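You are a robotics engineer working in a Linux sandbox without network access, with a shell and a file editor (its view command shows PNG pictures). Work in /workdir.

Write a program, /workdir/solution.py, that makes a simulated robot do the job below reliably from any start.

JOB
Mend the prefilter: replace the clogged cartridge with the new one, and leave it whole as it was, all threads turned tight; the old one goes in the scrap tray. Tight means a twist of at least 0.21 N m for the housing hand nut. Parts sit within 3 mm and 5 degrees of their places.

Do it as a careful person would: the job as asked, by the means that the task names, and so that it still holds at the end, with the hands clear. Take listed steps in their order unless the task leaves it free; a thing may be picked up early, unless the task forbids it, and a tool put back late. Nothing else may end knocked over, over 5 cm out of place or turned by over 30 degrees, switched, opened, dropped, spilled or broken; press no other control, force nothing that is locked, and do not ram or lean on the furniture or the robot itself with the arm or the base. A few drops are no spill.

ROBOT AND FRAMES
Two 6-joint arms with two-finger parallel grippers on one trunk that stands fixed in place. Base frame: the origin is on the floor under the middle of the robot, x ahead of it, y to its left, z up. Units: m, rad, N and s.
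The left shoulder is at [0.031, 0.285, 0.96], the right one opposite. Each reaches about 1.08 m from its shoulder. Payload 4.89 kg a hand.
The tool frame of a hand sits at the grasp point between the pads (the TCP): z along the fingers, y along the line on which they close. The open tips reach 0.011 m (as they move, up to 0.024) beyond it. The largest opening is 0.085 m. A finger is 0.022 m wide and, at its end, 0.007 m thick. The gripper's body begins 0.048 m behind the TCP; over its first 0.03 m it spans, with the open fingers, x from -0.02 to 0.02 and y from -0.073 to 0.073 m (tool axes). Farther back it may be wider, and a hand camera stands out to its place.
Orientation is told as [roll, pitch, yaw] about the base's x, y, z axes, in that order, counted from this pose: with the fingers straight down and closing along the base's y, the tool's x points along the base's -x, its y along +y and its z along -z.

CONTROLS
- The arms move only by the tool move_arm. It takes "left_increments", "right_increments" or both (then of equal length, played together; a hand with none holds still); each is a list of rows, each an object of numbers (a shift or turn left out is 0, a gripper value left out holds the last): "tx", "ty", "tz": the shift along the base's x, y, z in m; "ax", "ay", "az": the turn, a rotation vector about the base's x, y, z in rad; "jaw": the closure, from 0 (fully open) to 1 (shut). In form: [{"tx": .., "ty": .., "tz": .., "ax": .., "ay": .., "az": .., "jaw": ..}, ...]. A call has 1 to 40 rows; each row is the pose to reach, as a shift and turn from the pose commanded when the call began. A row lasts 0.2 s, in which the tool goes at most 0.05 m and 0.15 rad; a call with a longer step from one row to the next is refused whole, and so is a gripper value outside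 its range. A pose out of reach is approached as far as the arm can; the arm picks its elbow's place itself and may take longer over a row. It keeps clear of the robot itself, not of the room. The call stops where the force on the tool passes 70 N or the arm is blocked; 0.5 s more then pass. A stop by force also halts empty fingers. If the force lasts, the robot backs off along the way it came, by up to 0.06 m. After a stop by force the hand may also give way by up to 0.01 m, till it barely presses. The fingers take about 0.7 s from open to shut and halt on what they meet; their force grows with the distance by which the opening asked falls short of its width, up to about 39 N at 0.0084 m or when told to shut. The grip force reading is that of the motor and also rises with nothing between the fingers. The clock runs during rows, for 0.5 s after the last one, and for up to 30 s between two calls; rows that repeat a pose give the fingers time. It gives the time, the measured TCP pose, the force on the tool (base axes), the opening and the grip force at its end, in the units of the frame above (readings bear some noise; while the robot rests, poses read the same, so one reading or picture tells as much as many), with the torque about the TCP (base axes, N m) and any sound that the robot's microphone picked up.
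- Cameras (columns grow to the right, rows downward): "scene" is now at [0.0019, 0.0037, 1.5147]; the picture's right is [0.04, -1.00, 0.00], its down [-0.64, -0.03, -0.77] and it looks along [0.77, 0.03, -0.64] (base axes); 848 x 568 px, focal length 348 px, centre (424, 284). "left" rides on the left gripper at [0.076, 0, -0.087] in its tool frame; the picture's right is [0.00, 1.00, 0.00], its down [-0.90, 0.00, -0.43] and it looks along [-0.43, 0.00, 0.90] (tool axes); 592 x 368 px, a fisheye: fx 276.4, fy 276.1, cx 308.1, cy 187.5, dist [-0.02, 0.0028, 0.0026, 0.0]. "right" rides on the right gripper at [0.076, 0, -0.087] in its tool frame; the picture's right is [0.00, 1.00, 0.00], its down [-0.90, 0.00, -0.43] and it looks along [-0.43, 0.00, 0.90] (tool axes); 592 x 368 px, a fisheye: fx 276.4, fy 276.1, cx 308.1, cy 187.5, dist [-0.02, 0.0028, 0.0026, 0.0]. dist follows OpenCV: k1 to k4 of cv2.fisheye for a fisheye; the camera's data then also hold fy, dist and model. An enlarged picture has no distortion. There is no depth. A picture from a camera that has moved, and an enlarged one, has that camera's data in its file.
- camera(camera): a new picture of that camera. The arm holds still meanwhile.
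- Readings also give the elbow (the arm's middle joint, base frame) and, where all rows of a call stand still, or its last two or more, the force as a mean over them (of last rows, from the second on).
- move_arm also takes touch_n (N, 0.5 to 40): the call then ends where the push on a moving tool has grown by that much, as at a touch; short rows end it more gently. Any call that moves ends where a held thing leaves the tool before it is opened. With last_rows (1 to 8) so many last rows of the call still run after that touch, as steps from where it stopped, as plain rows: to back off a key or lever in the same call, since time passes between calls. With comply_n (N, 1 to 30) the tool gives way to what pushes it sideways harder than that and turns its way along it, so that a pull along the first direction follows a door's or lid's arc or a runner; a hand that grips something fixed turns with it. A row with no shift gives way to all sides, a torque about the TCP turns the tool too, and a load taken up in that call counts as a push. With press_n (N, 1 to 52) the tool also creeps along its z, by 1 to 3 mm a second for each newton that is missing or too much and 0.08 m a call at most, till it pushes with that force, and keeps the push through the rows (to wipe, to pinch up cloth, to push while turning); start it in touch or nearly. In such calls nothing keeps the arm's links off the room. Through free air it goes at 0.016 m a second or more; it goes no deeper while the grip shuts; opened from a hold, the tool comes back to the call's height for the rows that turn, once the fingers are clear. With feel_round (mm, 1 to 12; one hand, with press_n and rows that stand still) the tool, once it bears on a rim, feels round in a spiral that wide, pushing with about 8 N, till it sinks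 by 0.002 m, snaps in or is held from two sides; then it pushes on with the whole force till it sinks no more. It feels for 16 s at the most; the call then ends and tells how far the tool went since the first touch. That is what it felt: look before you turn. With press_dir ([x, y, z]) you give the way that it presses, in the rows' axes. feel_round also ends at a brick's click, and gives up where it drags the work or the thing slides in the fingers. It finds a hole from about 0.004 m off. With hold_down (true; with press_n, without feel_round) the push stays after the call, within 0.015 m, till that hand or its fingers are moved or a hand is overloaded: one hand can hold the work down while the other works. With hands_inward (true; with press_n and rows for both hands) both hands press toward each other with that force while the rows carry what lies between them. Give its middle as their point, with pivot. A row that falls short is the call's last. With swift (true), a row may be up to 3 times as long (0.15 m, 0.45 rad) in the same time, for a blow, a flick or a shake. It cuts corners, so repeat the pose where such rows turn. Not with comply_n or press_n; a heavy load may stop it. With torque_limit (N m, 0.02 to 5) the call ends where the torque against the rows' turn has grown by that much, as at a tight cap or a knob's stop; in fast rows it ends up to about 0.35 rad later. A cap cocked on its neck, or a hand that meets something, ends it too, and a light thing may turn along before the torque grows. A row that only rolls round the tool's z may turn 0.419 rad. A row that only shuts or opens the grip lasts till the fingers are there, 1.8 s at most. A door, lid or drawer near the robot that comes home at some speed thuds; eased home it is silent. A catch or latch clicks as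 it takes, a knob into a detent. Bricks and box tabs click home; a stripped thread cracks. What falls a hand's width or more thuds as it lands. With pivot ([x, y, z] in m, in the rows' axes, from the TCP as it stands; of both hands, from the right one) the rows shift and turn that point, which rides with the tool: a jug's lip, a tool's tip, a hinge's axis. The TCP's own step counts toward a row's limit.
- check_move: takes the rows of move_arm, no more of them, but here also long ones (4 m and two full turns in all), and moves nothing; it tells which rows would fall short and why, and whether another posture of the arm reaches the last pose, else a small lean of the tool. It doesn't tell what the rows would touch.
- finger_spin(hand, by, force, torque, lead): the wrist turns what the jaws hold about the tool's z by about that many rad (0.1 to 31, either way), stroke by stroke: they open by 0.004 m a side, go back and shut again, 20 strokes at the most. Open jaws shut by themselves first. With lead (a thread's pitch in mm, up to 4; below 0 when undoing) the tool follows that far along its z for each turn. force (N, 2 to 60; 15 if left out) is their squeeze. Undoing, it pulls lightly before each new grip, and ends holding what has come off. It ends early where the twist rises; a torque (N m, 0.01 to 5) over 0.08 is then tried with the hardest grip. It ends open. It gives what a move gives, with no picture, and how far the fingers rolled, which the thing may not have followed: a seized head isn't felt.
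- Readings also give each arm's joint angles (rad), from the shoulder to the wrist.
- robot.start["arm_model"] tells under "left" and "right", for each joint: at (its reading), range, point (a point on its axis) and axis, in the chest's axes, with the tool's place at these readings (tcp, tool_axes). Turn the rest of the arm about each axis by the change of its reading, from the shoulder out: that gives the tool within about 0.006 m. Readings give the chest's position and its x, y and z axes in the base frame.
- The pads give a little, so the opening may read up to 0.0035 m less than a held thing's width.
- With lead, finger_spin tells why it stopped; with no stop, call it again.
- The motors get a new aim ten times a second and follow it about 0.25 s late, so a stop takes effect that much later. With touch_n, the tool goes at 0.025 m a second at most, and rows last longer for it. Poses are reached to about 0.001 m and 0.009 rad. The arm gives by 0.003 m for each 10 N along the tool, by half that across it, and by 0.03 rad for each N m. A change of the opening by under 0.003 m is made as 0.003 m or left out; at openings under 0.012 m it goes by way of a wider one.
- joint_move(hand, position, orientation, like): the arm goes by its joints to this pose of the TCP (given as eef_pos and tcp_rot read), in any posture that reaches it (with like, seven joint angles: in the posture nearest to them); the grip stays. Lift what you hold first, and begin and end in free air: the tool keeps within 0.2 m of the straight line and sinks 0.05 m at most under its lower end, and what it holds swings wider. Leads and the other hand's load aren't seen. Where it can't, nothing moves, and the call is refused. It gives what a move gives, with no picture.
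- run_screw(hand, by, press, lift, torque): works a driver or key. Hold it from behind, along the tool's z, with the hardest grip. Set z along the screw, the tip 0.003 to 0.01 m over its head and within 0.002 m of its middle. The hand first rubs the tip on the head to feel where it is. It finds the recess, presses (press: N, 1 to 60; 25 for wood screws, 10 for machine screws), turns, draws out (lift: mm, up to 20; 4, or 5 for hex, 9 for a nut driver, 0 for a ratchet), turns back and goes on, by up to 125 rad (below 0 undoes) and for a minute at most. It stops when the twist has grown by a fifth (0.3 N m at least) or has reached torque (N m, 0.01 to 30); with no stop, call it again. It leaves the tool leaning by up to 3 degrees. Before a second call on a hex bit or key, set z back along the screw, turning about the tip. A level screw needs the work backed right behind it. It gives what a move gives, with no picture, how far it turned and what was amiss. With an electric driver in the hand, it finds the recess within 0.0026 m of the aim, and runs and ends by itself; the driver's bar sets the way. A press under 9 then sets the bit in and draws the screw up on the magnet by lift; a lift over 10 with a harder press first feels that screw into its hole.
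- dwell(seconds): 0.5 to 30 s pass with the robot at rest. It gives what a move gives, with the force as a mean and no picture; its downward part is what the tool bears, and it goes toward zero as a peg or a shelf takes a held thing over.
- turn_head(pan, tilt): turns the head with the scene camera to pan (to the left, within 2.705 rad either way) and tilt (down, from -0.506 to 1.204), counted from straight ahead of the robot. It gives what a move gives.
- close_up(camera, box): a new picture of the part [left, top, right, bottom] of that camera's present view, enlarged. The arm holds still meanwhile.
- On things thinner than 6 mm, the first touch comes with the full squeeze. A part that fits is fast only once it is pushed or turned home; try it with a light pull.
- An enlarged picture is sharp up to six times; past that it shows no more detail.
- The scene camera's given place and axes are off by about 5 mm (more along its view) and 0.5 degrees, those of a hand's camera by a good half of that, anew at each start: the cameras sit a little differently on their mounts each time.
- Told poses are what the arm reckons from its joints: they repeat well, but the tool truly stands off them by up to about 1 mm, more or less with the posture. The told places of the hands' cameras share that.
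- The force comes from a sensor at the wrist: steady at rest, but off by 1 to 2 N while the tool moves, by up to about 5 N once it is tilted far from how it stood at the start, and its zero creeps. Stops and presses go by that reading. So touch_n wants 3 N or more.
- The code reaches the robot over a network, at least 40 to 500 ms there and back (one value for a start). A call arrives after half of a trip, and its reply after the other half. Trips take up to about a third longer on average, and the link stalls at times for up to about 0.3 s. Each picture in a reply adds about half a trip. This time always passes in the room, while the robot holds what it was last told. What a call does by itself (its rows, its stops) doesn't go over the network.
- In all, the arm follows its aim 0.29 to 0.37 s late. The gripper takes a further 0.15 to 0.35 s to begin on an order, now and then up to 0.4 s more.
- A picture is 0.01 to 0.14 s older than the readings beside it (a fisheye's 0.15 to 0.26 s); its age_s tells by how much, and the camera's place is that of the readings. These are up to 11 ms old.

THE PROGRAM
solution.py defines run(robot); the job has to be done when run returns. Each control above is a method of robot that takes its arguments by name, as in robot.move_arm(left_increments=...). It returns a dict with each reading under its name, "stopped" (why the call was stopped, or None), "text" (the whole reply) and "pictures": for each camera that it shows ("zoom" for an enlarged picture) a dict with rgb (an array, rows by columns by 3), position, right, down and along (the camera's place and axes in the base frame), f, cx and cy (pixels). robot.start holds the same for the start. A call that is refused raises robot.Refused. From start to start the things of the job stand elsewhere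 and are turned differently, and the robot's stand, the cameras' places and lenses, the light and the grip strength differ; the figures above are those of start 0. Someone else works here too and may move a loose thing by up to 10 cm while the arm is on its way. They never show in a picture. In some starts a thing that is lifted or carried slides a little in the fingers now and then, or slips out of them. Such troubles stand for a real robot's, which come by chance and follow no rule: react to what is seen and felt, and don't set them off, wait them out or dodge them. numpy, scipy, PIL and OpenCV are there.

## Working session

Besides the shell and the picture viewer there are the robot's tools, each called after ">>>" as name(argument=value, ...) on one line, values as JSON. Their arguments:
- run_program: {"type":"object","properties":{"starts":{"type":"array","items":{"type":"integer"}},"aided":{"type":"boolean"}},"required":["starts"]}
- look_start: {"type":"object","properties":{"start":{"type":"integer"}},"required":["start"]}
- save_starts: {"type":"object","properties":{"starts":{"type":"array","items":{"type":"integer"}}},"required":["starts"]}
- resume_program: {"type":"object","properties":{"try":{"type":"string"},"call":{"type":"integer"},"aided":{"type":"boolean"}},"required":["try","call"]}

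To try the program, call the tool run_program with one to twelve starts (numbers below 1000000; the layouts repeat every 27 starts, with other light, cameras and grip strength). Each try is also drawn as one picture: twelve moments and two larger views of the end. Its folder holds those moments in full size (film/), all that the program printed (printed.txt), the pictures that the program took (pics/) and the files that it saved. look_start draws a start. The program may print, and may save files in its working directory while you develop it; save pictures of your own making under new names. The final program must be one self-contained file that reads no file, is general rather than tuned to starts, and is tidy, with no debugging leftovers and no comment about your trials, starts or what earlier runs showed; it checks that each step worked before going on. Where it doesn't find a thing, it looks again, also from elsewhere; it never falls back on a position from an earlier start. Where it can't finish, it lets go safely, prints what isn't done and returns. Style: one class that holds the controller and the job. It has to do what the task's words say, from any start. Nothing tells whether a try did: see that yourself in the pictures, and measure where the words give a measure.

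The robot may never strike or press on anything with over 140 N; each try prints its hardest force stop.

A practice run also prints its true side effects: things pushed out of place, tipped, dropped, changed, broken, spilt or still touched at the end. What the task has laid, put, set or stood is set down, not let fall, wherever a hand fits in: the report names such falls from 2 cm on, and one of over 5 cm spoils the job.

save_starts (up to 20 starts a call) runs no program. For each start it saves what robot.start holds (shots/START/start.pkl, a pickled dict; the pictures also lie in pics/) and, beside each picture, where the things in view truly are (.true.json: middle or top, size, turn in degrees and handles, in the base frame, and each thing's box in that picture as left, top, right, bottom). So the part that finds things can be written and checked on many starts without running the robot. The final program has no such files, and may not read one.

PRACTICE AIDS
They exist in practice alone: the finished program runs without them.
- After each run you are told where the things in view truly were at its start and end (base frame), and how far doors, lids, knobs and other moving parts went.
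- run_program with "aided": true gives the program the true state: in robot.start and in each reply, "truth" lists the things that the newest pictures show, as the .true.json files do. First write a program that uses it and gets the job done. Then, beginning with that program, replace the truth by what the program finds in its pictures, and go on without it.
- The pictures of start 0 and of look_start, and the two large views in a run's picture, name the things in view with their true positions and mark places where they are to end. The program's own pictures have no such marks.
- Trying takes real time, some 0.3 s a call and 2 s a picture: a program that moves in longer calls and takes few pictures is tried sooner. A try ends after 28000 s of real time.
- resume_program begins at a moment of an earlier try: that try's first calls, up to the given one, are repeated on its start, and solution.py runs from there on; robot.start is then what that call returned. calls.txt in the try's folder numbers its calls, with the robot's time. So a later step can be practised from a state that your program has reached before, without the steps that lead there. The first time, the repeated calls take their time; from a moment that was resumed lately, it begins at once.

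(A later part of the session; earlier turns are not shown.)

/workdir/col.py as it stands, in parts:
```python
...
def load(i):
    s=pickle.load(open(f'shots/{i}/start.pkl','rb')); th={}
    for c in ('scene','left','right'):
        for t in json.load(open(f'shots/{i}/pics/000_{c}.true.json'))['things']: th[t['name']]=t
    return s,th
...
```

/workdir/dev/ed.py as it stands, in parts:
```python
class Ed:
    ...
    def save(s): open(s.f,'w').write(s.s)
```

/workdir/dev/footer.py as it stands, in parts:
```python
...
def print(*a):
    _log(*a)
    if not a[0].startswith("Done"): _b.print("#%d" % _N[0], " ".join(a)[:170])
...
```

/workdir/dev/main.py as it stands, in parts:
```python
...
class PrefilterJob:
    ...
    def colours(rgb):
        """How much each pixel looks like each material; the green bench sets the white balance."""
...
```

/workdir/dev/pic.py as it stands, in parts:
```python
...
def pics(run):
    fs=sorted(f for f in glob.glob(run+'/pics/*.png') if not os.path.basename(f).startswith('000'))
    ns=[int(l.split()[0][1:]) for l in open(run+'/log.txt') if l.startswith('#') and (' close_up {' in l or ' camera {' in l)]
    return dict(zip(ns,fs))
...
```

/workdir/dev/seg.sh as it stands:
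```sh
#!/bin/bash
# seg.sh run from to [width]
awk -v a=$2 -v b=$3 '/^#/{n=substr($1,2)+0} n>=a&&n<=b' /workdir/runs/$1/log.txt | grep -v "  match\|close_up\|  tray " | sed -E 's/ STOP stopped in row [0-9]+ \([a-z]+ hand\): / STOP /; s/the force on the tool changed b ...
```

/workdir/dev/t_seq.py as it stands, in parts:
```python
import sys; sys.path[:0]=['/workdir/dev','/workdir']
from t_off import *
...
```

View /workdir/runs/018_start100/film.png

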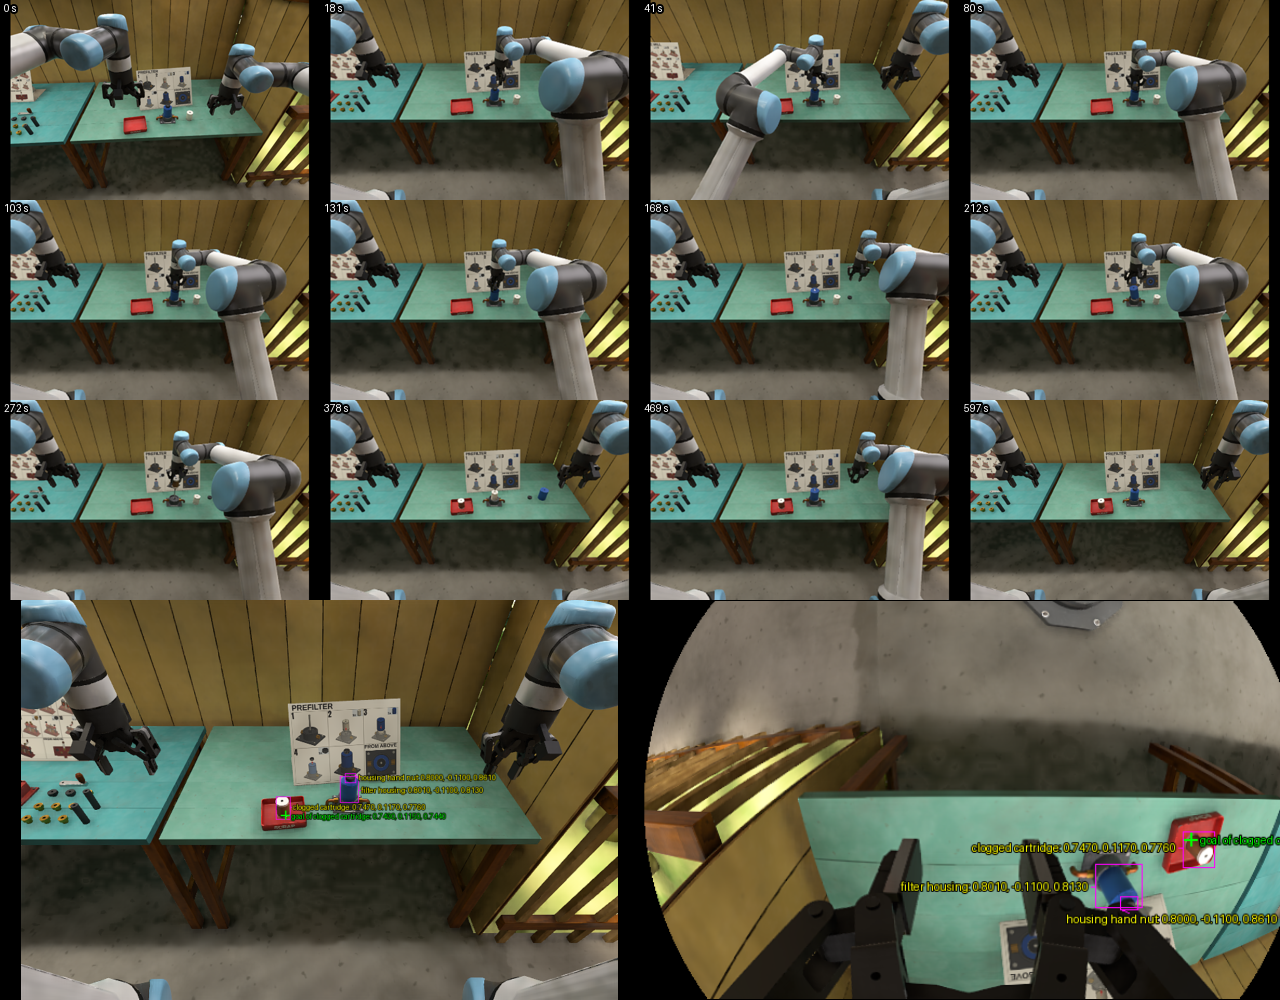

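```bash
cd /workdir; dev/seg.sh 018_start100 84 112 170; echo ......; dev/seg.sh 018_start100 180 225 170; cat runs/018_start100/printed.txt | tail -20
```

```text
#84 178.3 approach>travel>go R p[0.7999,-0.1091,0.9244] r[0.007,0.002,0.204] F[-0.1,0.2,-0.2] Tz-0.01 w0.0756
#85 179.7 approach>descend>feel_to R p[0.8001,-0.1102,0.9093] r[0.007,0.002,0.204] F[0.4,0.4,0.6] Tz0.03 w0.0756
     fit housing [0.7995, -0.1096, 0.8541] axis [0.0, 0.0] q 0.78 moved [-0.7, -0.1, 0.4] 
#87 181.9 take_off>approach>go R p[0.8001,-0.1088,0.9096] r[-0.001,0.004,0.213] F[0.4,-0.2,0.5] Tz0.0 w0.0756
#88 185.5 approach>descend>feel_to R p[0.7996,-0.1105,0.8424] r[-0.001,0.004,0.213] F[0.7,0.1,-0.2] Tz0.01 w0.0756
     fit housing [0.7993, -0.1097, 0.8536] axis [0.0, 0.0] q 0.80 moved [-0.1, -0.1, -0.5] 
#90 187.1 take_off>approach>go R p[0.7993,-0.1091,0.8415] r[-0.004,-0.005,0.213] F[0.2,-0.1,-0.2] Tz0.01 w0.0756
#91 188.3 take_off>approach>go R p[0.8002,-0.1094,0.8417] r[-0.002,0.004,0.204] F[-0.1,0.4,-0.3] Tz0.0 w0.0756
#92 190.3 take_off>lift>set_jaws R p[0.8002,-0.1093,0.8418] r[-0.002,0.002,0.204] F[0.0,0.3,0.0] Tz0.01 w0.0568
#93 191.7 take_off>lift>feel_to R p[0.8002,-0.1091,0.8562] r[-0.002,0.004,0.204] F[0.6,-0.1,-0.9] Tz0.0 w0.0568
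#94 193.8 lift>rise>go R p[0.8003,-0.1093,0.9518] r[-0.002,0.0,0.204] F[-0.3,0.2,-0.4] Tz-0.02 w0.042 STOP the held thing left the tool; the commanded pose is now the
Could not yet take the housing off: the housing has slipped out of the fingers
#95 197.4 rest>travel>go R p[0.5103,-0.3898,1.1197] r[0.002,-0.004,0.004] F[0.7,0.0,0.1] Tz0.01 w0.0
     fit housing [0.8025, -0.0994, 0.8735] axis [0.04, 0.183] q 0.87 moved [2.3, 10.1, 0.5] 
     fit hand nut [0.8388, -0.3746, 0.7605] axis [0.0, 0.0] q 0.83 moved [2.6, -1.1, -0.0] 
     fit new cartridge [0.7936, -0.2655, 0.8055] axis [0.0, 0.0] q 0.76 moved [-0.6, -0.1, -0.0] 
#100 201.8 take_off>approach>set_jaws R p[0.5102,-0.3898,1.1198] r[0.002,-0.004,0.004] F[0.6,0.0,-0.2] Tz0.01 w0.0765
#101 205.5 approach>travel>go R p[0.8012,-0.1032,0.9246] r[-0.003,0.007,0.204] F[0.2,0.0,0.0] Tz0.01 w0.0765
#102 206.6 approach>descend>feel_to R p[0.8023,-0.1028,0.9189] r[-0.003,0.009,0.204] F[0.7,0.3,0.0] Tz0.0 w0.0765
     fit housing [0.8034, -0.0994, 0.8721] axis [0.056, 0.192] q 0.83 moved [1.0, 0.0, -0.8] 
#104 212.2 take_off>approach>go R p[0.8022,-0.1028,0.919] r[0.003,-0.002,0.211] F[0.2,0.6,0.2] Tz0.02 w0.0765
#105 215.4 approach>descend>feel_to R p[0.8023,-0.1036,0.86] r[0.003,-0.002,0.213] F[0.1,-0.4,-0.2] Tz0.01 w0.0765
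     fit housing [0.8032, -0.0996, 0.8721] axis [0.046, 0.186] q 0.83 moved [-0.2, -0.2, 0.1] 
#107 217.5 take_off>approach>go R p[0.8023,-0.1035,0.8601] r[-0.005,0.0,0.204] F[0.2,-0.2,0.2] Tz0.0 w0.0765
#108 219.5 take_off>lift>set_jaws R p[0.8026,-0.104,0.8611] r[-0.004,-0.002,0.204] F[0.5,-3.0,0.2] Tz0.0 w0.0564
#109 220.9 take_off>lift>feel_to R p[0.8027,-0.1035,0.8745] r[-0.003,-0.005,0.204] F[2.3,-2.6,-1.1] Tz0.0 w0.0564
#110 223.3 lift>rise>go R p[0.8021,-0.1027,0.9533] r[0.002,-0.003,0.204] F[0.3,0.4,-0.6] Tz0.0 w0.0564
#111 230.8 carry>travel>go R p[0.8379,-0.4747,0.9539] r[-0.002,-0.08,-0.208] F[-0.1,0.2,-0.7] Tz0.02 w0.0564
#112 236.5 carry>descend>feel_to R p[0.8388,-0.4759,0.8324] r[-0.002,-0.08,-0.208] F[-0.1,0.1,0.0] Tz0.04 w0.0564
......
#180 345.9 put_on>approach>set_jaws R p[0.5099,-0.3895,1.1201] r[-0.003,-0.005,0.003] F[0.6,0.3,-0.3] Tz-0.01 w0.076
#181 349.4 approach>travel>go R p[0.8386,-0.4738,0.9243] r[0.003,0.003,-0.214] F[0.3,0.0,-0.2] Tz0.0 w0.076
#182 352.8 approach>descend>feel_to R p[0.8386,-0.4735,0.8598] r[0.003,0.003,-0.214] F[0.4,0.0,0.3] Tz0.0 w0.076
     fit housing [0.8388, -0.4756, 0.82] axis [0.0, 0.0] q 0.82 moved [0.3, -2.0, 0.5] 
#184 354.9 put_on>approach>go R p[0.8387,-0.4758,0.86] r[-0.005,0.002,-0.206] F[0.5,-0.1,0.1] Tz0.01 w0.076
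#185 357.8 approach>descend>feel_to R p[0.8388,-0.4757,0.8074] r[-0.005,0.002,-0.206] F[0.3,-0.5,0.4] Tz0.01 w0.076
     fit housing [0.8386, -0.4757, 0.8196] axis [0.0, 0.0] q 0.83 moved [-0.2, -0.1, -0.4] 
#187 359.4 put_on>approach>go R p[0.8388,-0.4758,0.8075] r[0.004,0.003,-0.206] F[0.6,-0.1,0.1] Tz0.03 w0.076
#188 361.4 put_on>lift>set_jaws R p[0.8385,-0.4757,0.8075] r[0.005,-0.005,-0.209] F[0.4,0.0,0.7] Tz0.0 w0.0564
#189 362.8 put_on>lift>feel_to R p[0.8386,-0.4756,0.823] r[0.005,-0.004,-0.209] F[0.6,0.1,0.0] Tz0.01 w0.0568
#190 365.0 lift>rise>go R p[0.8388,-0.4754,0.9268] r[0.003,-0.002,-0.209] F[0.2,-0.1,-0.1] Tz0.0 w0.0432 STOP the held thing left the tool; the commanded pose is now the
Could not yet put the housing back: the housing has slipped out of the fingers
#191 368.4 rest>travel>go R p[0.5101,-0.3898,1.1197] r[-0.003,0.002,-0.001] F[0.3,0.2,-0.3] Tz0.0 w0.0
     fit housing [0.8452, -0.4675, 0.8195] axis [0.0, 0.0] q 0.84 moved [0.0, -1.1, -0.0] 
     fit housing [0.8188, -0.4523, 0.7703] axis [-0.867, 0.498] q 0.49 moved [-41.4, 23.2, -0.0] 
     fit housing [0.8952, -0.4389, 0.7703] axis [0.52, 0.854] q 0.42 moved [17.0, 45.6, -0.0] 
     fit housing [0.8484, -0.4691, 0.7703] axis [-0.863, 0.505] q 0.37 moved [-47.8, 27.4, -0.0] 
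     fit housing [0.845, -0.4673, 0.7415] axis [0.0, 0.0] q 0.60 moved [-0.2, -0.9, -0.0] 
     fit hand nut [0.8388, -0.3746, 0.7605] axis [0.0, 0.0] q 0.83 moved [2.7, -1.2, -0.0] 
     fit clogged cartridge [0.7482, 0.1175, 0.8095] axis [0.0, 0.0] q 0.79 moved [-10.0, -1.1, -0.0] 
#200 378.0 put_on>approach>set_jaws R p[0.5102,-0.3898,1.1197] r[-0.003,0.002,-0.001] F[0.6,0.1,-0.2] Tz0.0 w0.0765
#201 381.4 approach>travel>go R p[0.8453,-0.4673,0.9247] r[0.005,-0.002,-0.204] F[0.9,-0.4,-0.3] Tz-0.02 w0.0765
#202 384.9 approach>descend>feel_to R p[0.8449,-0.4674,0.8595] r[0.005,-0.002,-0.203] F[0.6,-0.4,0.6] Tz-0.01 w0.0765
     fit housing [0.8389, -0.4616, 0.8201] axis [0.0, 0.0] q 0.22 moved [-6.3, 5.9, 0.6] 
Could not yet put the housing back: the right camera does not find the housing where it should be
#204 387.2 travel>rise>go R p[0.8448,-0.4677,0.9243] r[0.005,-0.002,-0.204] F[0.5,0.2,0.2] Tz0.01 w0.0765
#205 390.6 rest>travel>go R p[0.5097,-0.3901,1.12] r[0.0,0.0,-0.007] F[0.1,-0.3,-0.2] Tz-0.01 w0.0765
     fit housing [0.7887, -0.4725, 0.8195] axis [0.0, 0.0] q 0.84 moved [-2.5, -0.1, -0.0] 
     fit housing [0.7628, -0.4579, 0.7703] axis [-0.877, 0.481] q 0.51 moved [-40.4, 20.6, -0.0] 
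     fit housing [0.7771, -0.4658, 0.7703] axis [-0.876, 0.481] q 0.46 moved [-44.1, 24.7, -0.0] 
     fit housing [0.7655, -0.4595, 0.7703] axis [-0.876, 0.482] q 0.44 moved [-19.7, 7.0, -0.0] 
     fit housing [0.7884, -0.4723, 0.7415] axis [0.0, 0.0] q 0.64 moved [-2.7, 0.1, -0.0] 
     fit hand nut [0.8388, -0.3746, 0.7605] axis [0.0, 0.0] q 0.83 moved [2.7, -1.2, -0.0] 
     fit clogged cartridge [0.7482, 0.1175, 0.8095] axis [0.0, 0.0] q 0.79 moved [-10.0, -1.1, -0.0] 
#214 399.8 put_on>approach>set_jaws R p[0.5099,-0.3901,1.1199] r[0.0,0.002,-0.007] F[0.3,-0.3,-0.1] Tz0.0 w0.0765
#215 403.0 approach>travel>go R p[0.7887,-0.4727,0.9243] r[0.0,-0.004,-0.209] F[0.6,-0.6,0.4] Tz0.01 w0.0765
#216 406.5 approach>descend>feel_to R p[0.7888,-0.4726,0.86] r[0.0,-0.004,-0.209] F[0.7,-0.1,0.4] Tz0.01 w0.0765
     fit housing [0.7891, -0.4744, 0.8193] axis [0.0, 0.0] q 0.80 moved [0.4, -2.0, -0.2] 
#218 408.5 put_on>approach>go R p[0.7895,-0.4743,0.8595] r[-0.002,0.005,-0.209] F[0.4,0.4,0.1] Tz-0.01 w0.0765
#219 411.4 approach>descend>feel_to R p[0.7885,-0.474,0.8073] r[-0.002,0.005,-0.209] F[0.8,0.5,0.5] Tz0.02 w0.0765
     fit housing [0.7886, -0.4743, 0.8194] axis [0.0, 0.0] q 0.83 moved [-0.5, 0.1, 0.1] 
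#221 413.0 put_on>approach>go R p[0.7893,-0.4742,0.8072] r[0.0,-0.003,-0.209] F[0.7,0.2,0.3] Tz0.01 w0.0765
#222 414.3 put_on>approach>go R p[0.7885,-0.4743,0.8075] r[0.0,-0.003,-0.209] F[0.8,0.3,0.2] Tz0.0 w0.0765
#223 416.1 put_on>lift>set_jaws R p[0.7886,-0.475,0.8074] r[0.0,-0.003,-0.209] F[0.7,-0.1,0.3] Tz0.0 w0.0572
#224 417.5 put_on>lift>feel_to R p[0.7884,-0.4738,0.8228] r[0.0,-0.003,-0.209] F[0.7,-0.4,-0.7] Tz-0.01 w0.0572
#225 420.7 lift>rise>go R p[0.7879,-0.474,0.9512] r[-0.002,0.004,-0.209] F[0.2,-0.3,-0.7] Tz-0.01 w0.0572
#94 Could not yet take the housing off: the housing has slipped out of the fingers
#190 Could not yet put the housing back: the housing has slipped out of the fingers
#203 Could not yet put the housing back: the right camera does not find the housing where it should be
```

```bash
cd /workdir && dev/seg.sh 018_start102 160 178 150; echo ......; dev/seg.sh 018_start109 112 165 150; echo .....; dev/seg.sh 018_start110 134 152 150
```

```text
#160 326.7 rest>travel>go R p[0.5098,-0.39,1.1202] r[0.0,0.0,0.001] F[0.3,0.4,0.0] Tz0.01 w0.0612
     fit housing [0.8789, 0.4482, 0.8184] axis [0.0, 0.0] q 0.77 moved [-1.1, 0.4, -0.0] 
     fit hand nut [0.8456, 0.1616, 0.7594] axis [0.0, 0.0] q 0.83 moved [4.6, 1.7, 0.0] 
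     fit clogged cartridge [0.7958, 0.2816, 0.8084] axis [0.0, 0.0] q 0.77 moved [-6.2, -1.3, 0.0] 
#165 330.5 put_on>approach>set_jaws L p[0.5101,0.3901,1.1201] r[0.002,0.0,-0.003] F[0.0,0.1,0.4] Tz0.01 w0.0757
#166 334.1 approach>travel>go L p[0.8779,0.4482,0.9234] r[-0.003,-0.08,0.208] F[-0.6,-0.7,0.0] Tz0.02 w0.0757
#167 337.6 approach>descend>feel_to L p[0.8784,0.4481,0.8577] r[-0.003,-0.08,0.208] F[-0.6,-0.3,0.8] Tz0.01 w0.0757
     fit housing [0.8792, 0.4641, 0.8185] axis [0.0, 0.0] q 0.20 moved [0.3, 15.9, 0.1] 
Could not yet put the housing back: the left camera does not find the housing where it should be
#169 340.0 travel>rise>go L p[0.8782,0.4481,0.9236] r[-0.003,-0.079,0.208] F[-0.7,-0.4,-0.1] Tz-0.01 w0.0757
#170 343.7 rest>travel>go L p[0.5106,0.3901,1.1202] r[0.0,-0.002,0.003] F[-0.1,-0.5,0.6] Tz-0.01 w0.0757
     fit housing [0.912, 0.4092, 0.8184] axis [0.0, 0.0] q 0.77 moved [-1.0, 0.3, -0.0] 
     fit hand nut [0.8456, 0.1616, 0.7594] axis [0.0, 0.0] q 0.83 moved [4.6, 1.7, 0.0] 
     fit clogged cartridge [0.7958, 0.2816, 0.8084] axis [0.0, 0.0] q 0.76 moved [-6.2, -1.3, 0.0] 
#175 346.9 put_on>approach>set_jaws L p[0.5106,0.3901,1.1202] r[0.0,-0.002,0.003] F[-0.3,-0.2,0.3] Tz-0.01 w0.0757
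#176 350.5 approach>travel>go L p[0.911,0.4092,0.9235] r[-0.002,-0.075,0.103] F[-0.3,-0.1,-0.4] Tz-0.02 w0.0757
#177 354.0 approach>descend>feel_to L p[0.9118,0.409,0.8582] r[-0.002,-0.075,0.103] F[-0.4,-0.4,0.9] Tz0.0 w0.0757
     fit housing [0.9157, 0.4114, 0.8186] axis [0.0, 0.0] q 0.86 moved [3.6, 2.2, 0.2] 
......
#112 231.5 approach>descend>feel_to L p[0.8013,-0.0112,0.9094] r[0.004,0.002,-0.417] F[-0.2,-0.6,0.3] Tz-0.02 w0.0611
     fit clogged cartridge [0.8009, -0.0114, 0.8395] axis [0.0, 0.0] q 0.76 moved [0.2, -0.0, 0.3] 
#114 233.9 scrap>approach>go L p[0.8015,-0.0118,0.9088] r[-0.005,-0.002,-0.417] F[-0.1,-0.8,-0.1] Tz0.0 w0.0611
#115 237.9 approach>descend>feel_to L p[0.8007,-0.0114,0.8298] r[-0.005,-0.002,-0.417] F[0.2,-0.5,0.2] Tz0.0 w0.0611
     fit clogged cartridge [0.8006, -0.0113, 0.8386] axis [0.0, 0.0] q 0.70 moved [-0.3, 0.1, -0.9] 
#117 239.7 scrap>approach>go L p[0.8005,-0.0115,0.8288] r[0.004,0.002,-0.426] F[0.1,-0.6,-0.4] Tz0.01 w0.0611
#118 241.6 scrap>lift>set_jaws L p[0.8005,-0.0114,0.8288] r[0.004,0.002,-0.426] F[-0.1,-0.6,0.0] Tz-0.01 w0.0425
#119 243.1 scrap>lift>feel_to L p[0.8007,-0.0113,0.8433] r[0.004,0.002,-0.426] F[-0.1,-0.6,-1.7] Tz0.01 w0.0425
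#120 245.8 lift>rise>go L p[0.8003,-0.0112,0.9393] r[0.004,0.002,-0.426] F[0.1,-0.7,-1.7] Tz-0.02 w0.0425
#121 251.5 carry>travel>go L p[0.8089,0.258,0.9392] r[-0.005,-0.002,-0.002] F[-0.1,-0.9,-1.4] Tz0.01 w0.0425
#122 256.9 carry>descend>feel_to L p[0.808,0.258,0.8243] r[-0.005,-0.002,-0.002] F[0.2,-0.6,-1.0] Tz0.01 w0.0425
     fit clogged cartridge [0.8082, 0.2574, 0.8335] axis [-0.02, 0.005] q 0.79 moved [0.1, -0.7, -0.6] 
#124 259.5 set_down>line_up>go L p[0.8092,0.2577,0.82] r[0.004,0.016,-0.002] F[-0.4,-0.4,-1.0] Tz-0.02 w0.0425
#125 261.4 scrap>set_down>feel_to L p[0.808,0.2577,0.7991] r[0.004,0.014,-0.002] F[0.1,-0.4,0.8] Tz0.0 w0.0425 STOP touch
#126 262.9 set_down>release>set_jaws L p[0.808,0.2577,0.7991] r[0.004,0.023,-0.002] F[-0.4,-0.6,0.4] Tz0.0 w0.0614
#127 264.9 travel>rise>go L p[0.8079,0.2587,0.9238] r[0.004,0.023,-0.002] F[0.1,-0.5,-0.2] Tz0.0 w0.0614
#128 268.2 rest>travel>go L p[0.5102,0.3897,1.1198] r[-0.003,-0.005,0.005] F[-0.1,-0.7,0.1] Tz0.01 w0.0614
     fit clogged cartridge [0.8058, 0.2573, 0.809] axis [0.0, 0.0] q 0.77 moved [-9.9, -4.4, 0.0] 
     fit clogged cartridge [0.8059, 0.2572, 0.745] axis [0.0, 0.0] q 0.66 moved [-9.8, -4.5, 0.0] 
     fit clogged cartridge [0.8007, -0.0107, 0.8406] axis [0.0, 0.0] q 0.09 moved [0.0, 0.6, -18.4] 
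     fit hand nut [0.8396, -0.155, 0.76] axis [0.0, 0.0] q 0.85 moved [-0.1, 0.3, 0.0] 
     fit housing [0.8407, -0.2482, 0.819] axis [0.0, 0.0] q 0.83 moved [-2.0, 0.1, 0.0] 
     fit new cartridge [0.7397, 0.0785, 0.805] axis [0.0, 0.0] q 0.69 moved [-1.0, -0.2, -0.0] 
#136 274.4 viewpoints>travel>go L p[0.6812,0.2681,1.0216] r[0.001,-0.12,0.0] F[0.2,-0.5,-0.5] Tz-0.01 w0.0614
#137  survey>viewpoints>look camera {'camera': 'left'}
     fit clogged cartridge [0.8007, -0.012, 0.8805] axis [0.0, 0.0] q 0.06 moved [0.0, -0.7, 21.5] 
#139 277.4 viewpoints>travel>go L p[0.6804,0.0883,1.0205] r[0.001,-0.12,0.0] F[0.2,-0.6,-0.2] Tz-0.01 w0.0614
#140  survey>viewpoints>look camera {'camera': 'left'}
     fit clogged cartridge [0.8007, -0.0154, 0.8516] axis [0.0, 0.0] q 0.11 moved [0.0, -4.1, -7.4] 
#142 281.4 rest>travel>go L p[0.5096,0.3907,1.1205] r[-0.003,0.0,-0.002] F[0.0,-0.5,0.0] Tz0.0 w0.0614
#143 283.9 viewpoints>travel>go R p[0.6807,-0.2912,1.0209] r[-0.002,-0.121,-0.002] F[-0.2,-0.1,0.2] Tz0.03 w0.0755
#144  survey>viewpoints>look camera {'camera': 'right'}
     fit clogged cartridge [0.8007, -0.0118, 0.8533] axis [0.0, 0.0] q 0.07 moved [0.0, -0.5, -5.7] 
#146 287.0 viewpoints>travel>go R p[0.6805,-0.1112,1.0209] r[-0.002,-0.121,-0.002] F[-0.4,-0.2,0.0] Tz0.03 w0.0755
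#147  survey>viewpoints>look camera {'camera': 'right'}
     fit clogged cartridge [0.8078, 0.256, 0.809] axis [0.0, 0.0] q 0.78 moved [-10.9, -17.7, 0.0] 
     fit clogged cartridge [0.822, 0.2778, 0.809] axis [0.0, 0.0] q 0.21 moved [-8.7, -13.9, 0.0] 
     fit clogged cartridge [0.8078, 0.2561, 0.745] axis [0.0, 0.0] q 0.67 moved [-10.9, -17.6, 0.0] 
     fit clogged cartridge [0.8197, 0.2742, 0.745] axis [0.0, 0.0] q 0.18 moved [-11.0, -17.5, 0.0] 
     fit clogged cartridge [0.8007, -0.007, 0.8472] axis [0.0, 0.0] q 0.09 moved [0.0, 4.3, -11.8] 
#153 292.7 rest>travel>go R p[0.5099,-0.3898,1.1199] r[0.003,0.004,0.002] F[-0.5,0.0,0.2] Tz0.0 w0.0755
Could not yet put the clogged cartridge in the scrap tray: the clogged cartridge is not to be seen
     fit clogged cartridge [0.8058, 0.2573, 0.809] axis [0.0, 0.0] q 0.76 moved [-6.9, -1.4, 0.0] 
     fit hand nut [0.8396, -0.155, 0.76] axis [0.0, 0.0] q 0.85 moved [2.9, 0.3, 0.0] 
     fit housing [0.8407, -0.2482, 0.819] axis [0.0, 0.0] q 0.82 moved [-2.0, 0.1, 0.0] 
     fit new cartridge [0.7396, 0.0785, 0.805] axis [0.0, 0.0] q 0.68 moved [-1.1, -0.2, -0.0] 
Done: put the clogged cartridge in the scrap tray
     fit new cartridge [0.7396, 0.0785, 0.805] axis [0.0, 0.0] q 0.68 moved [-1.1, -0.2, -0.0] 
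     fit hand nut [0.8396, -0.155, 0.76] axis [0.0, 0.0] q 0.85 moved [-0.1, 0.3, 0.0] 
     fit housing [0.8407, -0.2482, 0.819] axis [0.0, 0.0] q 0.82 moved [-2.0, 0.1, 0.0] 
     fit clogged cartridge [0.8058, 0.2573, 0.809] axis [0.0, 0.0] q 0.76 moved [-9.9, -1.4, 0.0] 
     fit clogged cartridge [0.8058, 0.2574, 0.745] axis [0.0, 0.0] q 0.66 moved [-9.9, -1.3, 0.0] 
#165 300.5 put_on>approach>set_jaws R p[0.51,-0.3897,1.12] r[0.003,0.004,0.002] F[-0.5,-0.2,0.1] Tz0.0 w0.0614
.....
     fit new cartridge [0.9277, -0.1088, 0.8033] axis [0.0, 0.0] q 0.73 moved [0.2, -0.4, -0.0] 
Done: put the clogged cartridge in the scrap tray
     fit new cartridge [0.9276, -0.1088, 0.8033] axis [0.0, 0.0] q 0.73 moved [0.1, -0.4, -0.0] 
     fit hand nut [0.8011, 0.2088, 0.7583] axis [0.0, 0.0] q 0.83 moved [5.7, 2.3, 0.0] 
     fit housing [0.863, 0.4312, 0.8173] axis [0.0, 0.0] q 0.86 moved [-1.5, -0.4, 0.0] 
     fit clogged cartridge [0.9338, 0.2752, 0.8073] axis [0.0, 0.0] q 0.77 moved [-2.6, -0.4, -0.0] 
#140 292.3 put_on>approach>set_jaws R p[0.5105,-0.3898,1.1201] r[0.002,-0.002,0.002] F[-0.5,-0.1,0.3] Tz0.0 w0.0611
#141 296.6 approach>travel>go R p[0.9254,-0.1089,0.9221] r[0.0,-0.258,0.211] F[-1.0,-0.5,-1.3] Tz-0.01 w0.0611
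#142 300.7 approach>descend>feel_to R p[0.9253,-0.1099,0.8434] r[0.0,-0.258,0.211] F[-0.6,-0.5,-0.3] Tz0.03 w0.0611
     fit new cartridge [0.918, -0.1131, 0.8031] axis [0.0, 0.0] q 0.04 moved [-9.6, -4.3, -0.2] 
Could not yet fit the new cartridge: the right camera does not find the new cartridge where it should be
#144 303.6 travel>rise>go R p[0.9254,-0.1097,0.9226] r[0.0,-0.258,0.211] F[0.3,-0.8,-0.6] Tz0.0 w0.0611
#145 307.9 rest>travel>go R p[0.5105,-0.3894,1.1198] r[0.002,-0.003,0.002] F[0.2,-0.2,0.6] Tz0.01 w0.0611
     fit new cartridge [0.8563, -0.0628, 0.8033] axis [0.0, 0.0] q 0.74 moved [0.9, 0.6, -0.0] 
     fit hand nut [0.8011, 0.2088, 0.7583] axis [0.0, 0.0] q 0.82 moved [5.6, 2.3, 0.0] 
     fit housing [0.863, 0.4312, 0.8173] axis [0.0, 0.0] q 0.86 moved [-1.5, -0.4, 0.0] 
     fit clogged cartridge [0.9338, 0.2752, 0.8073] axis [0.0, 0.0] q 0.77 moved [-2.6, -0.4, -0.0] 
#151 312.7 put_on>approach>set_jaws L p[0.5106,0.3901,1.1198] r[0.002,0.0,0.006] F[-0.3,-0.3,0.1] Tz0.0 w0.0615
#152 317.4 approach>travel>go L p[0.8536,-0.0617,0.9227] r[-0.007,-0.258,-0.421] F[0.5,0.7,0.1] Tz-0.01 w0.0615
```

```bash
cd /workdir && awk '/^#/{n=substr($1,2)+0} n>=129&&n<=133 || n>=154&&n<=156' runs/018_start109/log.txt | cut -c1-150; ls runs/018_start109/pics | head -50 | tr '\n' ' '; cat dev/pic.py dev/t_fp.py
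```

```text
#129  viewpoints>overview>look close_up {'camera': 'scene','box': [231,240,625,356]}
     tray True [0.809, 0.257, 0.771] [0.14, 0.14] None pipes [0.01, -1.0, 0.0]
     match clogged cartridge [0.8157, 0.2617, 0.809] [0.0, 0.0, 1.0] score 0.34 
#130  inspect>close_look>look close_up {'camera': 'scene','box': [323,257,373,307]}
     fit clogged cartridge [0.8058, 0.2573, 0.809] axis [0.0, 0.0] q 0.77 moved [-9.9, -4.4, 0.0] 
     match clogged cartridge [0.8058, 0.2573, 0.809] [0.0, 0.0, 1.0] score 0.00 
     match clogged cartridge [0.7887, -0.0713, 0.805] [0.0, 0.0, 1.0] score 0.10 
     match clogged cartridge [0.7448, -0.0375, 0.7628] [-0.81, 0.59, 0.0] score 0.24 
     match clogged cartridge [0.8157, 0.2617, 0.745] [0.0, 0.0, -1.0] score 0.34 
#131  inspect>close_look>look close_up {'camera': 'scene','box': [323,257,373,307]}
     fit clogged cartridge [0.8059, 0.2572, 0.745] axis [0.0, 0.0] q 0.66 moved [-9.8, -4.5, 0.0] 
     match clogged cartridge [0.8059, 0.2572, 0.745] [0.0, 0.0, -1.0] score 0.00 
     match clogged cartridge [0.7887, -0.0713, 0.741] [0.0, 0.0, -1.0] score 0.10 
#132  inspect>close_look>look close_up {'camera': 'scene','box': [408,248,458,298]}
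     fit clogged cartridge [0.8007, -0.0107, 0.8406] axis [0.0, 0.0] q 0.09 moved [0.0, 0.6, -18.4] 
     match hand nut [0.8397, -0.1553, 0.76] [0.0, 0.0, 1.0] score 0.92 
#133  inspect>close_look>look close_up {'camera': 'scene','box': [453,265,503,315]}
     fit hand nut [0.8396, -0.155, 0.76] axis [0.0, 0.0] q 0.85 moved [-0.1, 0.3, 0.0] 
     match hand nut [0.8396, -0.155, 0.76] [0.0, 0.0, 1.0] score 0.91 
     match housing [0.8427, -0.2483, 0.819] [0.0, 0.0, 1.0] score 0.94 
#154  viewpoints>overview>look close_up {'camera': 'scene','box': [231,240,625,356]}
     tray True [0.808, 0.258, 0.771] [0.14, 0.141] None pipes [0.01, -1.0, 0.0]
     match clogged cartridge [0.8127, 0.2587, 0.809] [0.0, 0.0, 1.0] score 0.43 
#155  inspect>close_look>look close_up {'camera': 'scene','box': [324,257,374,307]}
     fit clogged cartridge [0.8058, 0.2573, 0.809] axis [0.0, 0.0] q 0.76 moved [-6.9, -1.4, 0.0] 
     match clogged cartridge [0.8058, 0.2573, 0.809] [0.0, 0.0, 1.0] score 0.39 
     match hand nut [0.8367, -0.1553, 0.76] [0.0, 0.0, 1.0] score 0.92 
#156  inspect>close_look>look close_up {'camera': 'scene','box': [453,265,503,315]}
     fit hand nut [0.8396, -0.155, 0.76] axis [0.0, 0.0] q 0.85 moved [2.9, 0.3, 0.0] 
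     match hand nut [0.8396, -0.155, 0.76] [0.0, 0.0, 1.0] score 0.92 
     match housing [0.8427, -0.2483, 0.819] [0.0, 0.0, 1.0] score 0.94 
000_left.json 000_left.png 000_right.json 000_right.png 000_scene.json 000_scene.png 005_scene.json 005_scene.png 006_zoom.json 006_zoom.png 010_right.json 010_right.png 011_zoom.json 011_zoom.png 015_zoom.json 015_zoom.png 018_zoom.json 018_zoom.png 027_zoom.json 027_zoom.png 028_zoom.json 028_zoom.png 030_zoom.json 030_zoom.png 033_zoom.json 033_zoom.png 035_zoom.json 035_zoom.png 036_zoom.json 036_zoom.png 038_zoom.json 038_zoom.png 043_zoom.json 043_zoom.png 047_zoom.json 047_zoom.png 096_zoom.json 096_zoom.png 101_zoom.json 101_zoom.png 105_zoom.json 105_zoom.png 106_zoom.json 106_zoom.png 107_zoom.json 107_zoom.png 108_zoom.json 108_zoom.png 113_zoom.json 113_zoom.png """pic.py run call... -> file names of the pictures taken at these calls"""
import sys,glob,os
def pics(run):
    fs=sorted(f for f in glob.glob(run+'/pics/*.png') if not os.path.basename(f).startswith('000'))
    ns=[int(l.split()[0][1:]) for l in open(run+'/log.txt') if l.startswith('#') and (' close_up {' in l or ' camera {' in l)]
    return dict(zip(ns,fs))
if __name__=='__main__':
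    p=pics(sys.argv[1]); print(' '.join(p[int(n)] for n in sys.argv[2:]))
import re,glob,sys,numpy as np,collections
S=collections.defaultdict(list)
for f in sorted(sum((glob.glob('/workdir/runs/%s*/log.txt'%a) for a in sys.argv[1:]),[])):
    L=open(f).read().split('\n'); cam=None
    for i,l in enumerate(L[:-1]):
        m=re.search(r"'camera': '(\w+)'",l)
        if m: cam=m[1]
        m=re.match(r'\s+fit (.*?) (\[.*?\]) axis (\[.*?\]) q ([\d.]+) .* ERR (\[.*?\]) tilt (\d+)',l)
        k=re.match(r'\s+match (.*?) (\[.*?\]) (\[.*?\]) score ([-\d.]+)',L[i+1])
        if m and k and k[2]==m[2]:
            e=np.hypot(*eval(m[5])[:2]); az=eval(k[3])[2]; t=int(m[6])
            here=e<(50 if m[1]!='hand nut' else 22); same=abs(np.degrees(np.arccos(az))-t)<15
            S[m[1],'scene' if cam=='scene' else 'hand','true%d'%(round(t/45)*45) if here and same else 'wrongtilt' if here else 'false'].append((float(m[4]),float(k[4]),f.split('/')[-2][-7:]))
for k in sorted(S):
    a=np.array([x[:2] for x in S[k]]); print(k,len(a),'q %.2f-%.2f'%(a[:,0].min(),a[:,0].max()),'m %.2f-%.2f'%(a[:,1].min(),a[:,1].max()), sorted(set(S[k]),key=lambda x:-x[0]-x[1])[:5] if k[2][:4]!='true' else '')
```

```bash
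cd /workdir && cat > /tmp/v.py <<'E'
import sys,json; sys.path[:0]=['/workdir/dev','/workdir']
from main import *
from pic import pics
from PIL import Image
p=pics('runs/018_start109')
def ld(f):
    v=json.load(open(f[:-4]+'.json')); v={k:(np.array(x) if isinstance(x,list) else x) for k,x in v.items()}
    v['rgb']=np.array(Image.open(f).convert('RGB')); return v
v=ld(p[129]); c=PrefilterJob.colours(v['rgb']); z=ld(p[130]); cz=PrefilterJob.colours(z['rgb'])
a=z['rgb']; 
rows=[v['rgb'],np.repeat((c['brown']*255).astype(np.uint8)[...,None],3,2),np.repeat((c['soiled']*255).astype(np.uint8)[...,None],3,2)]
A=np.vstack(rows); h=A.shape[0]
B=cv2.resize(a,(h,h))
Image.fromarray(np.hstack([A,B])).save('v/a.png'); print(v['rgb'].shape,z['rgb'].shape)
for y in range(150,400,25): print(y,[tuple(int(k) for k in a[y,x]) for x in (230,280,330)])
E
python3 /tmp/v.py
```

```text
(568, 848, 3) (568, 848, 3)
150 [(179, 242, 228), (182, 240, 221), (191, 247, 230)]
175 [(176, 236, 215), (223, 119, 112), (255, 255, 255)]
200 [(194, 32, 25), (255, 255, 255), (255, 255, 255)]
225 [(174, 30, 23), (251, 253, 252), (252, 255, 255)]
250 [(215, 62, 56), (251, 183, 177), (252, 254, 253)]
275 [(248, 111, 107), (245, 109, 104), (80, 49, 33)]
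300 [(252, 135, 134), (254, 137, 134), (90, 52, 30)]
325 [(252, 132, 131), (251, 123, 120), (100, 54, 34)]
350 [(252, 118, 116), (251, 117, 116), (94, 49, 29)]
375 [(254, 123, 122), (246, 105, 107), (94, 40, 26)]
```

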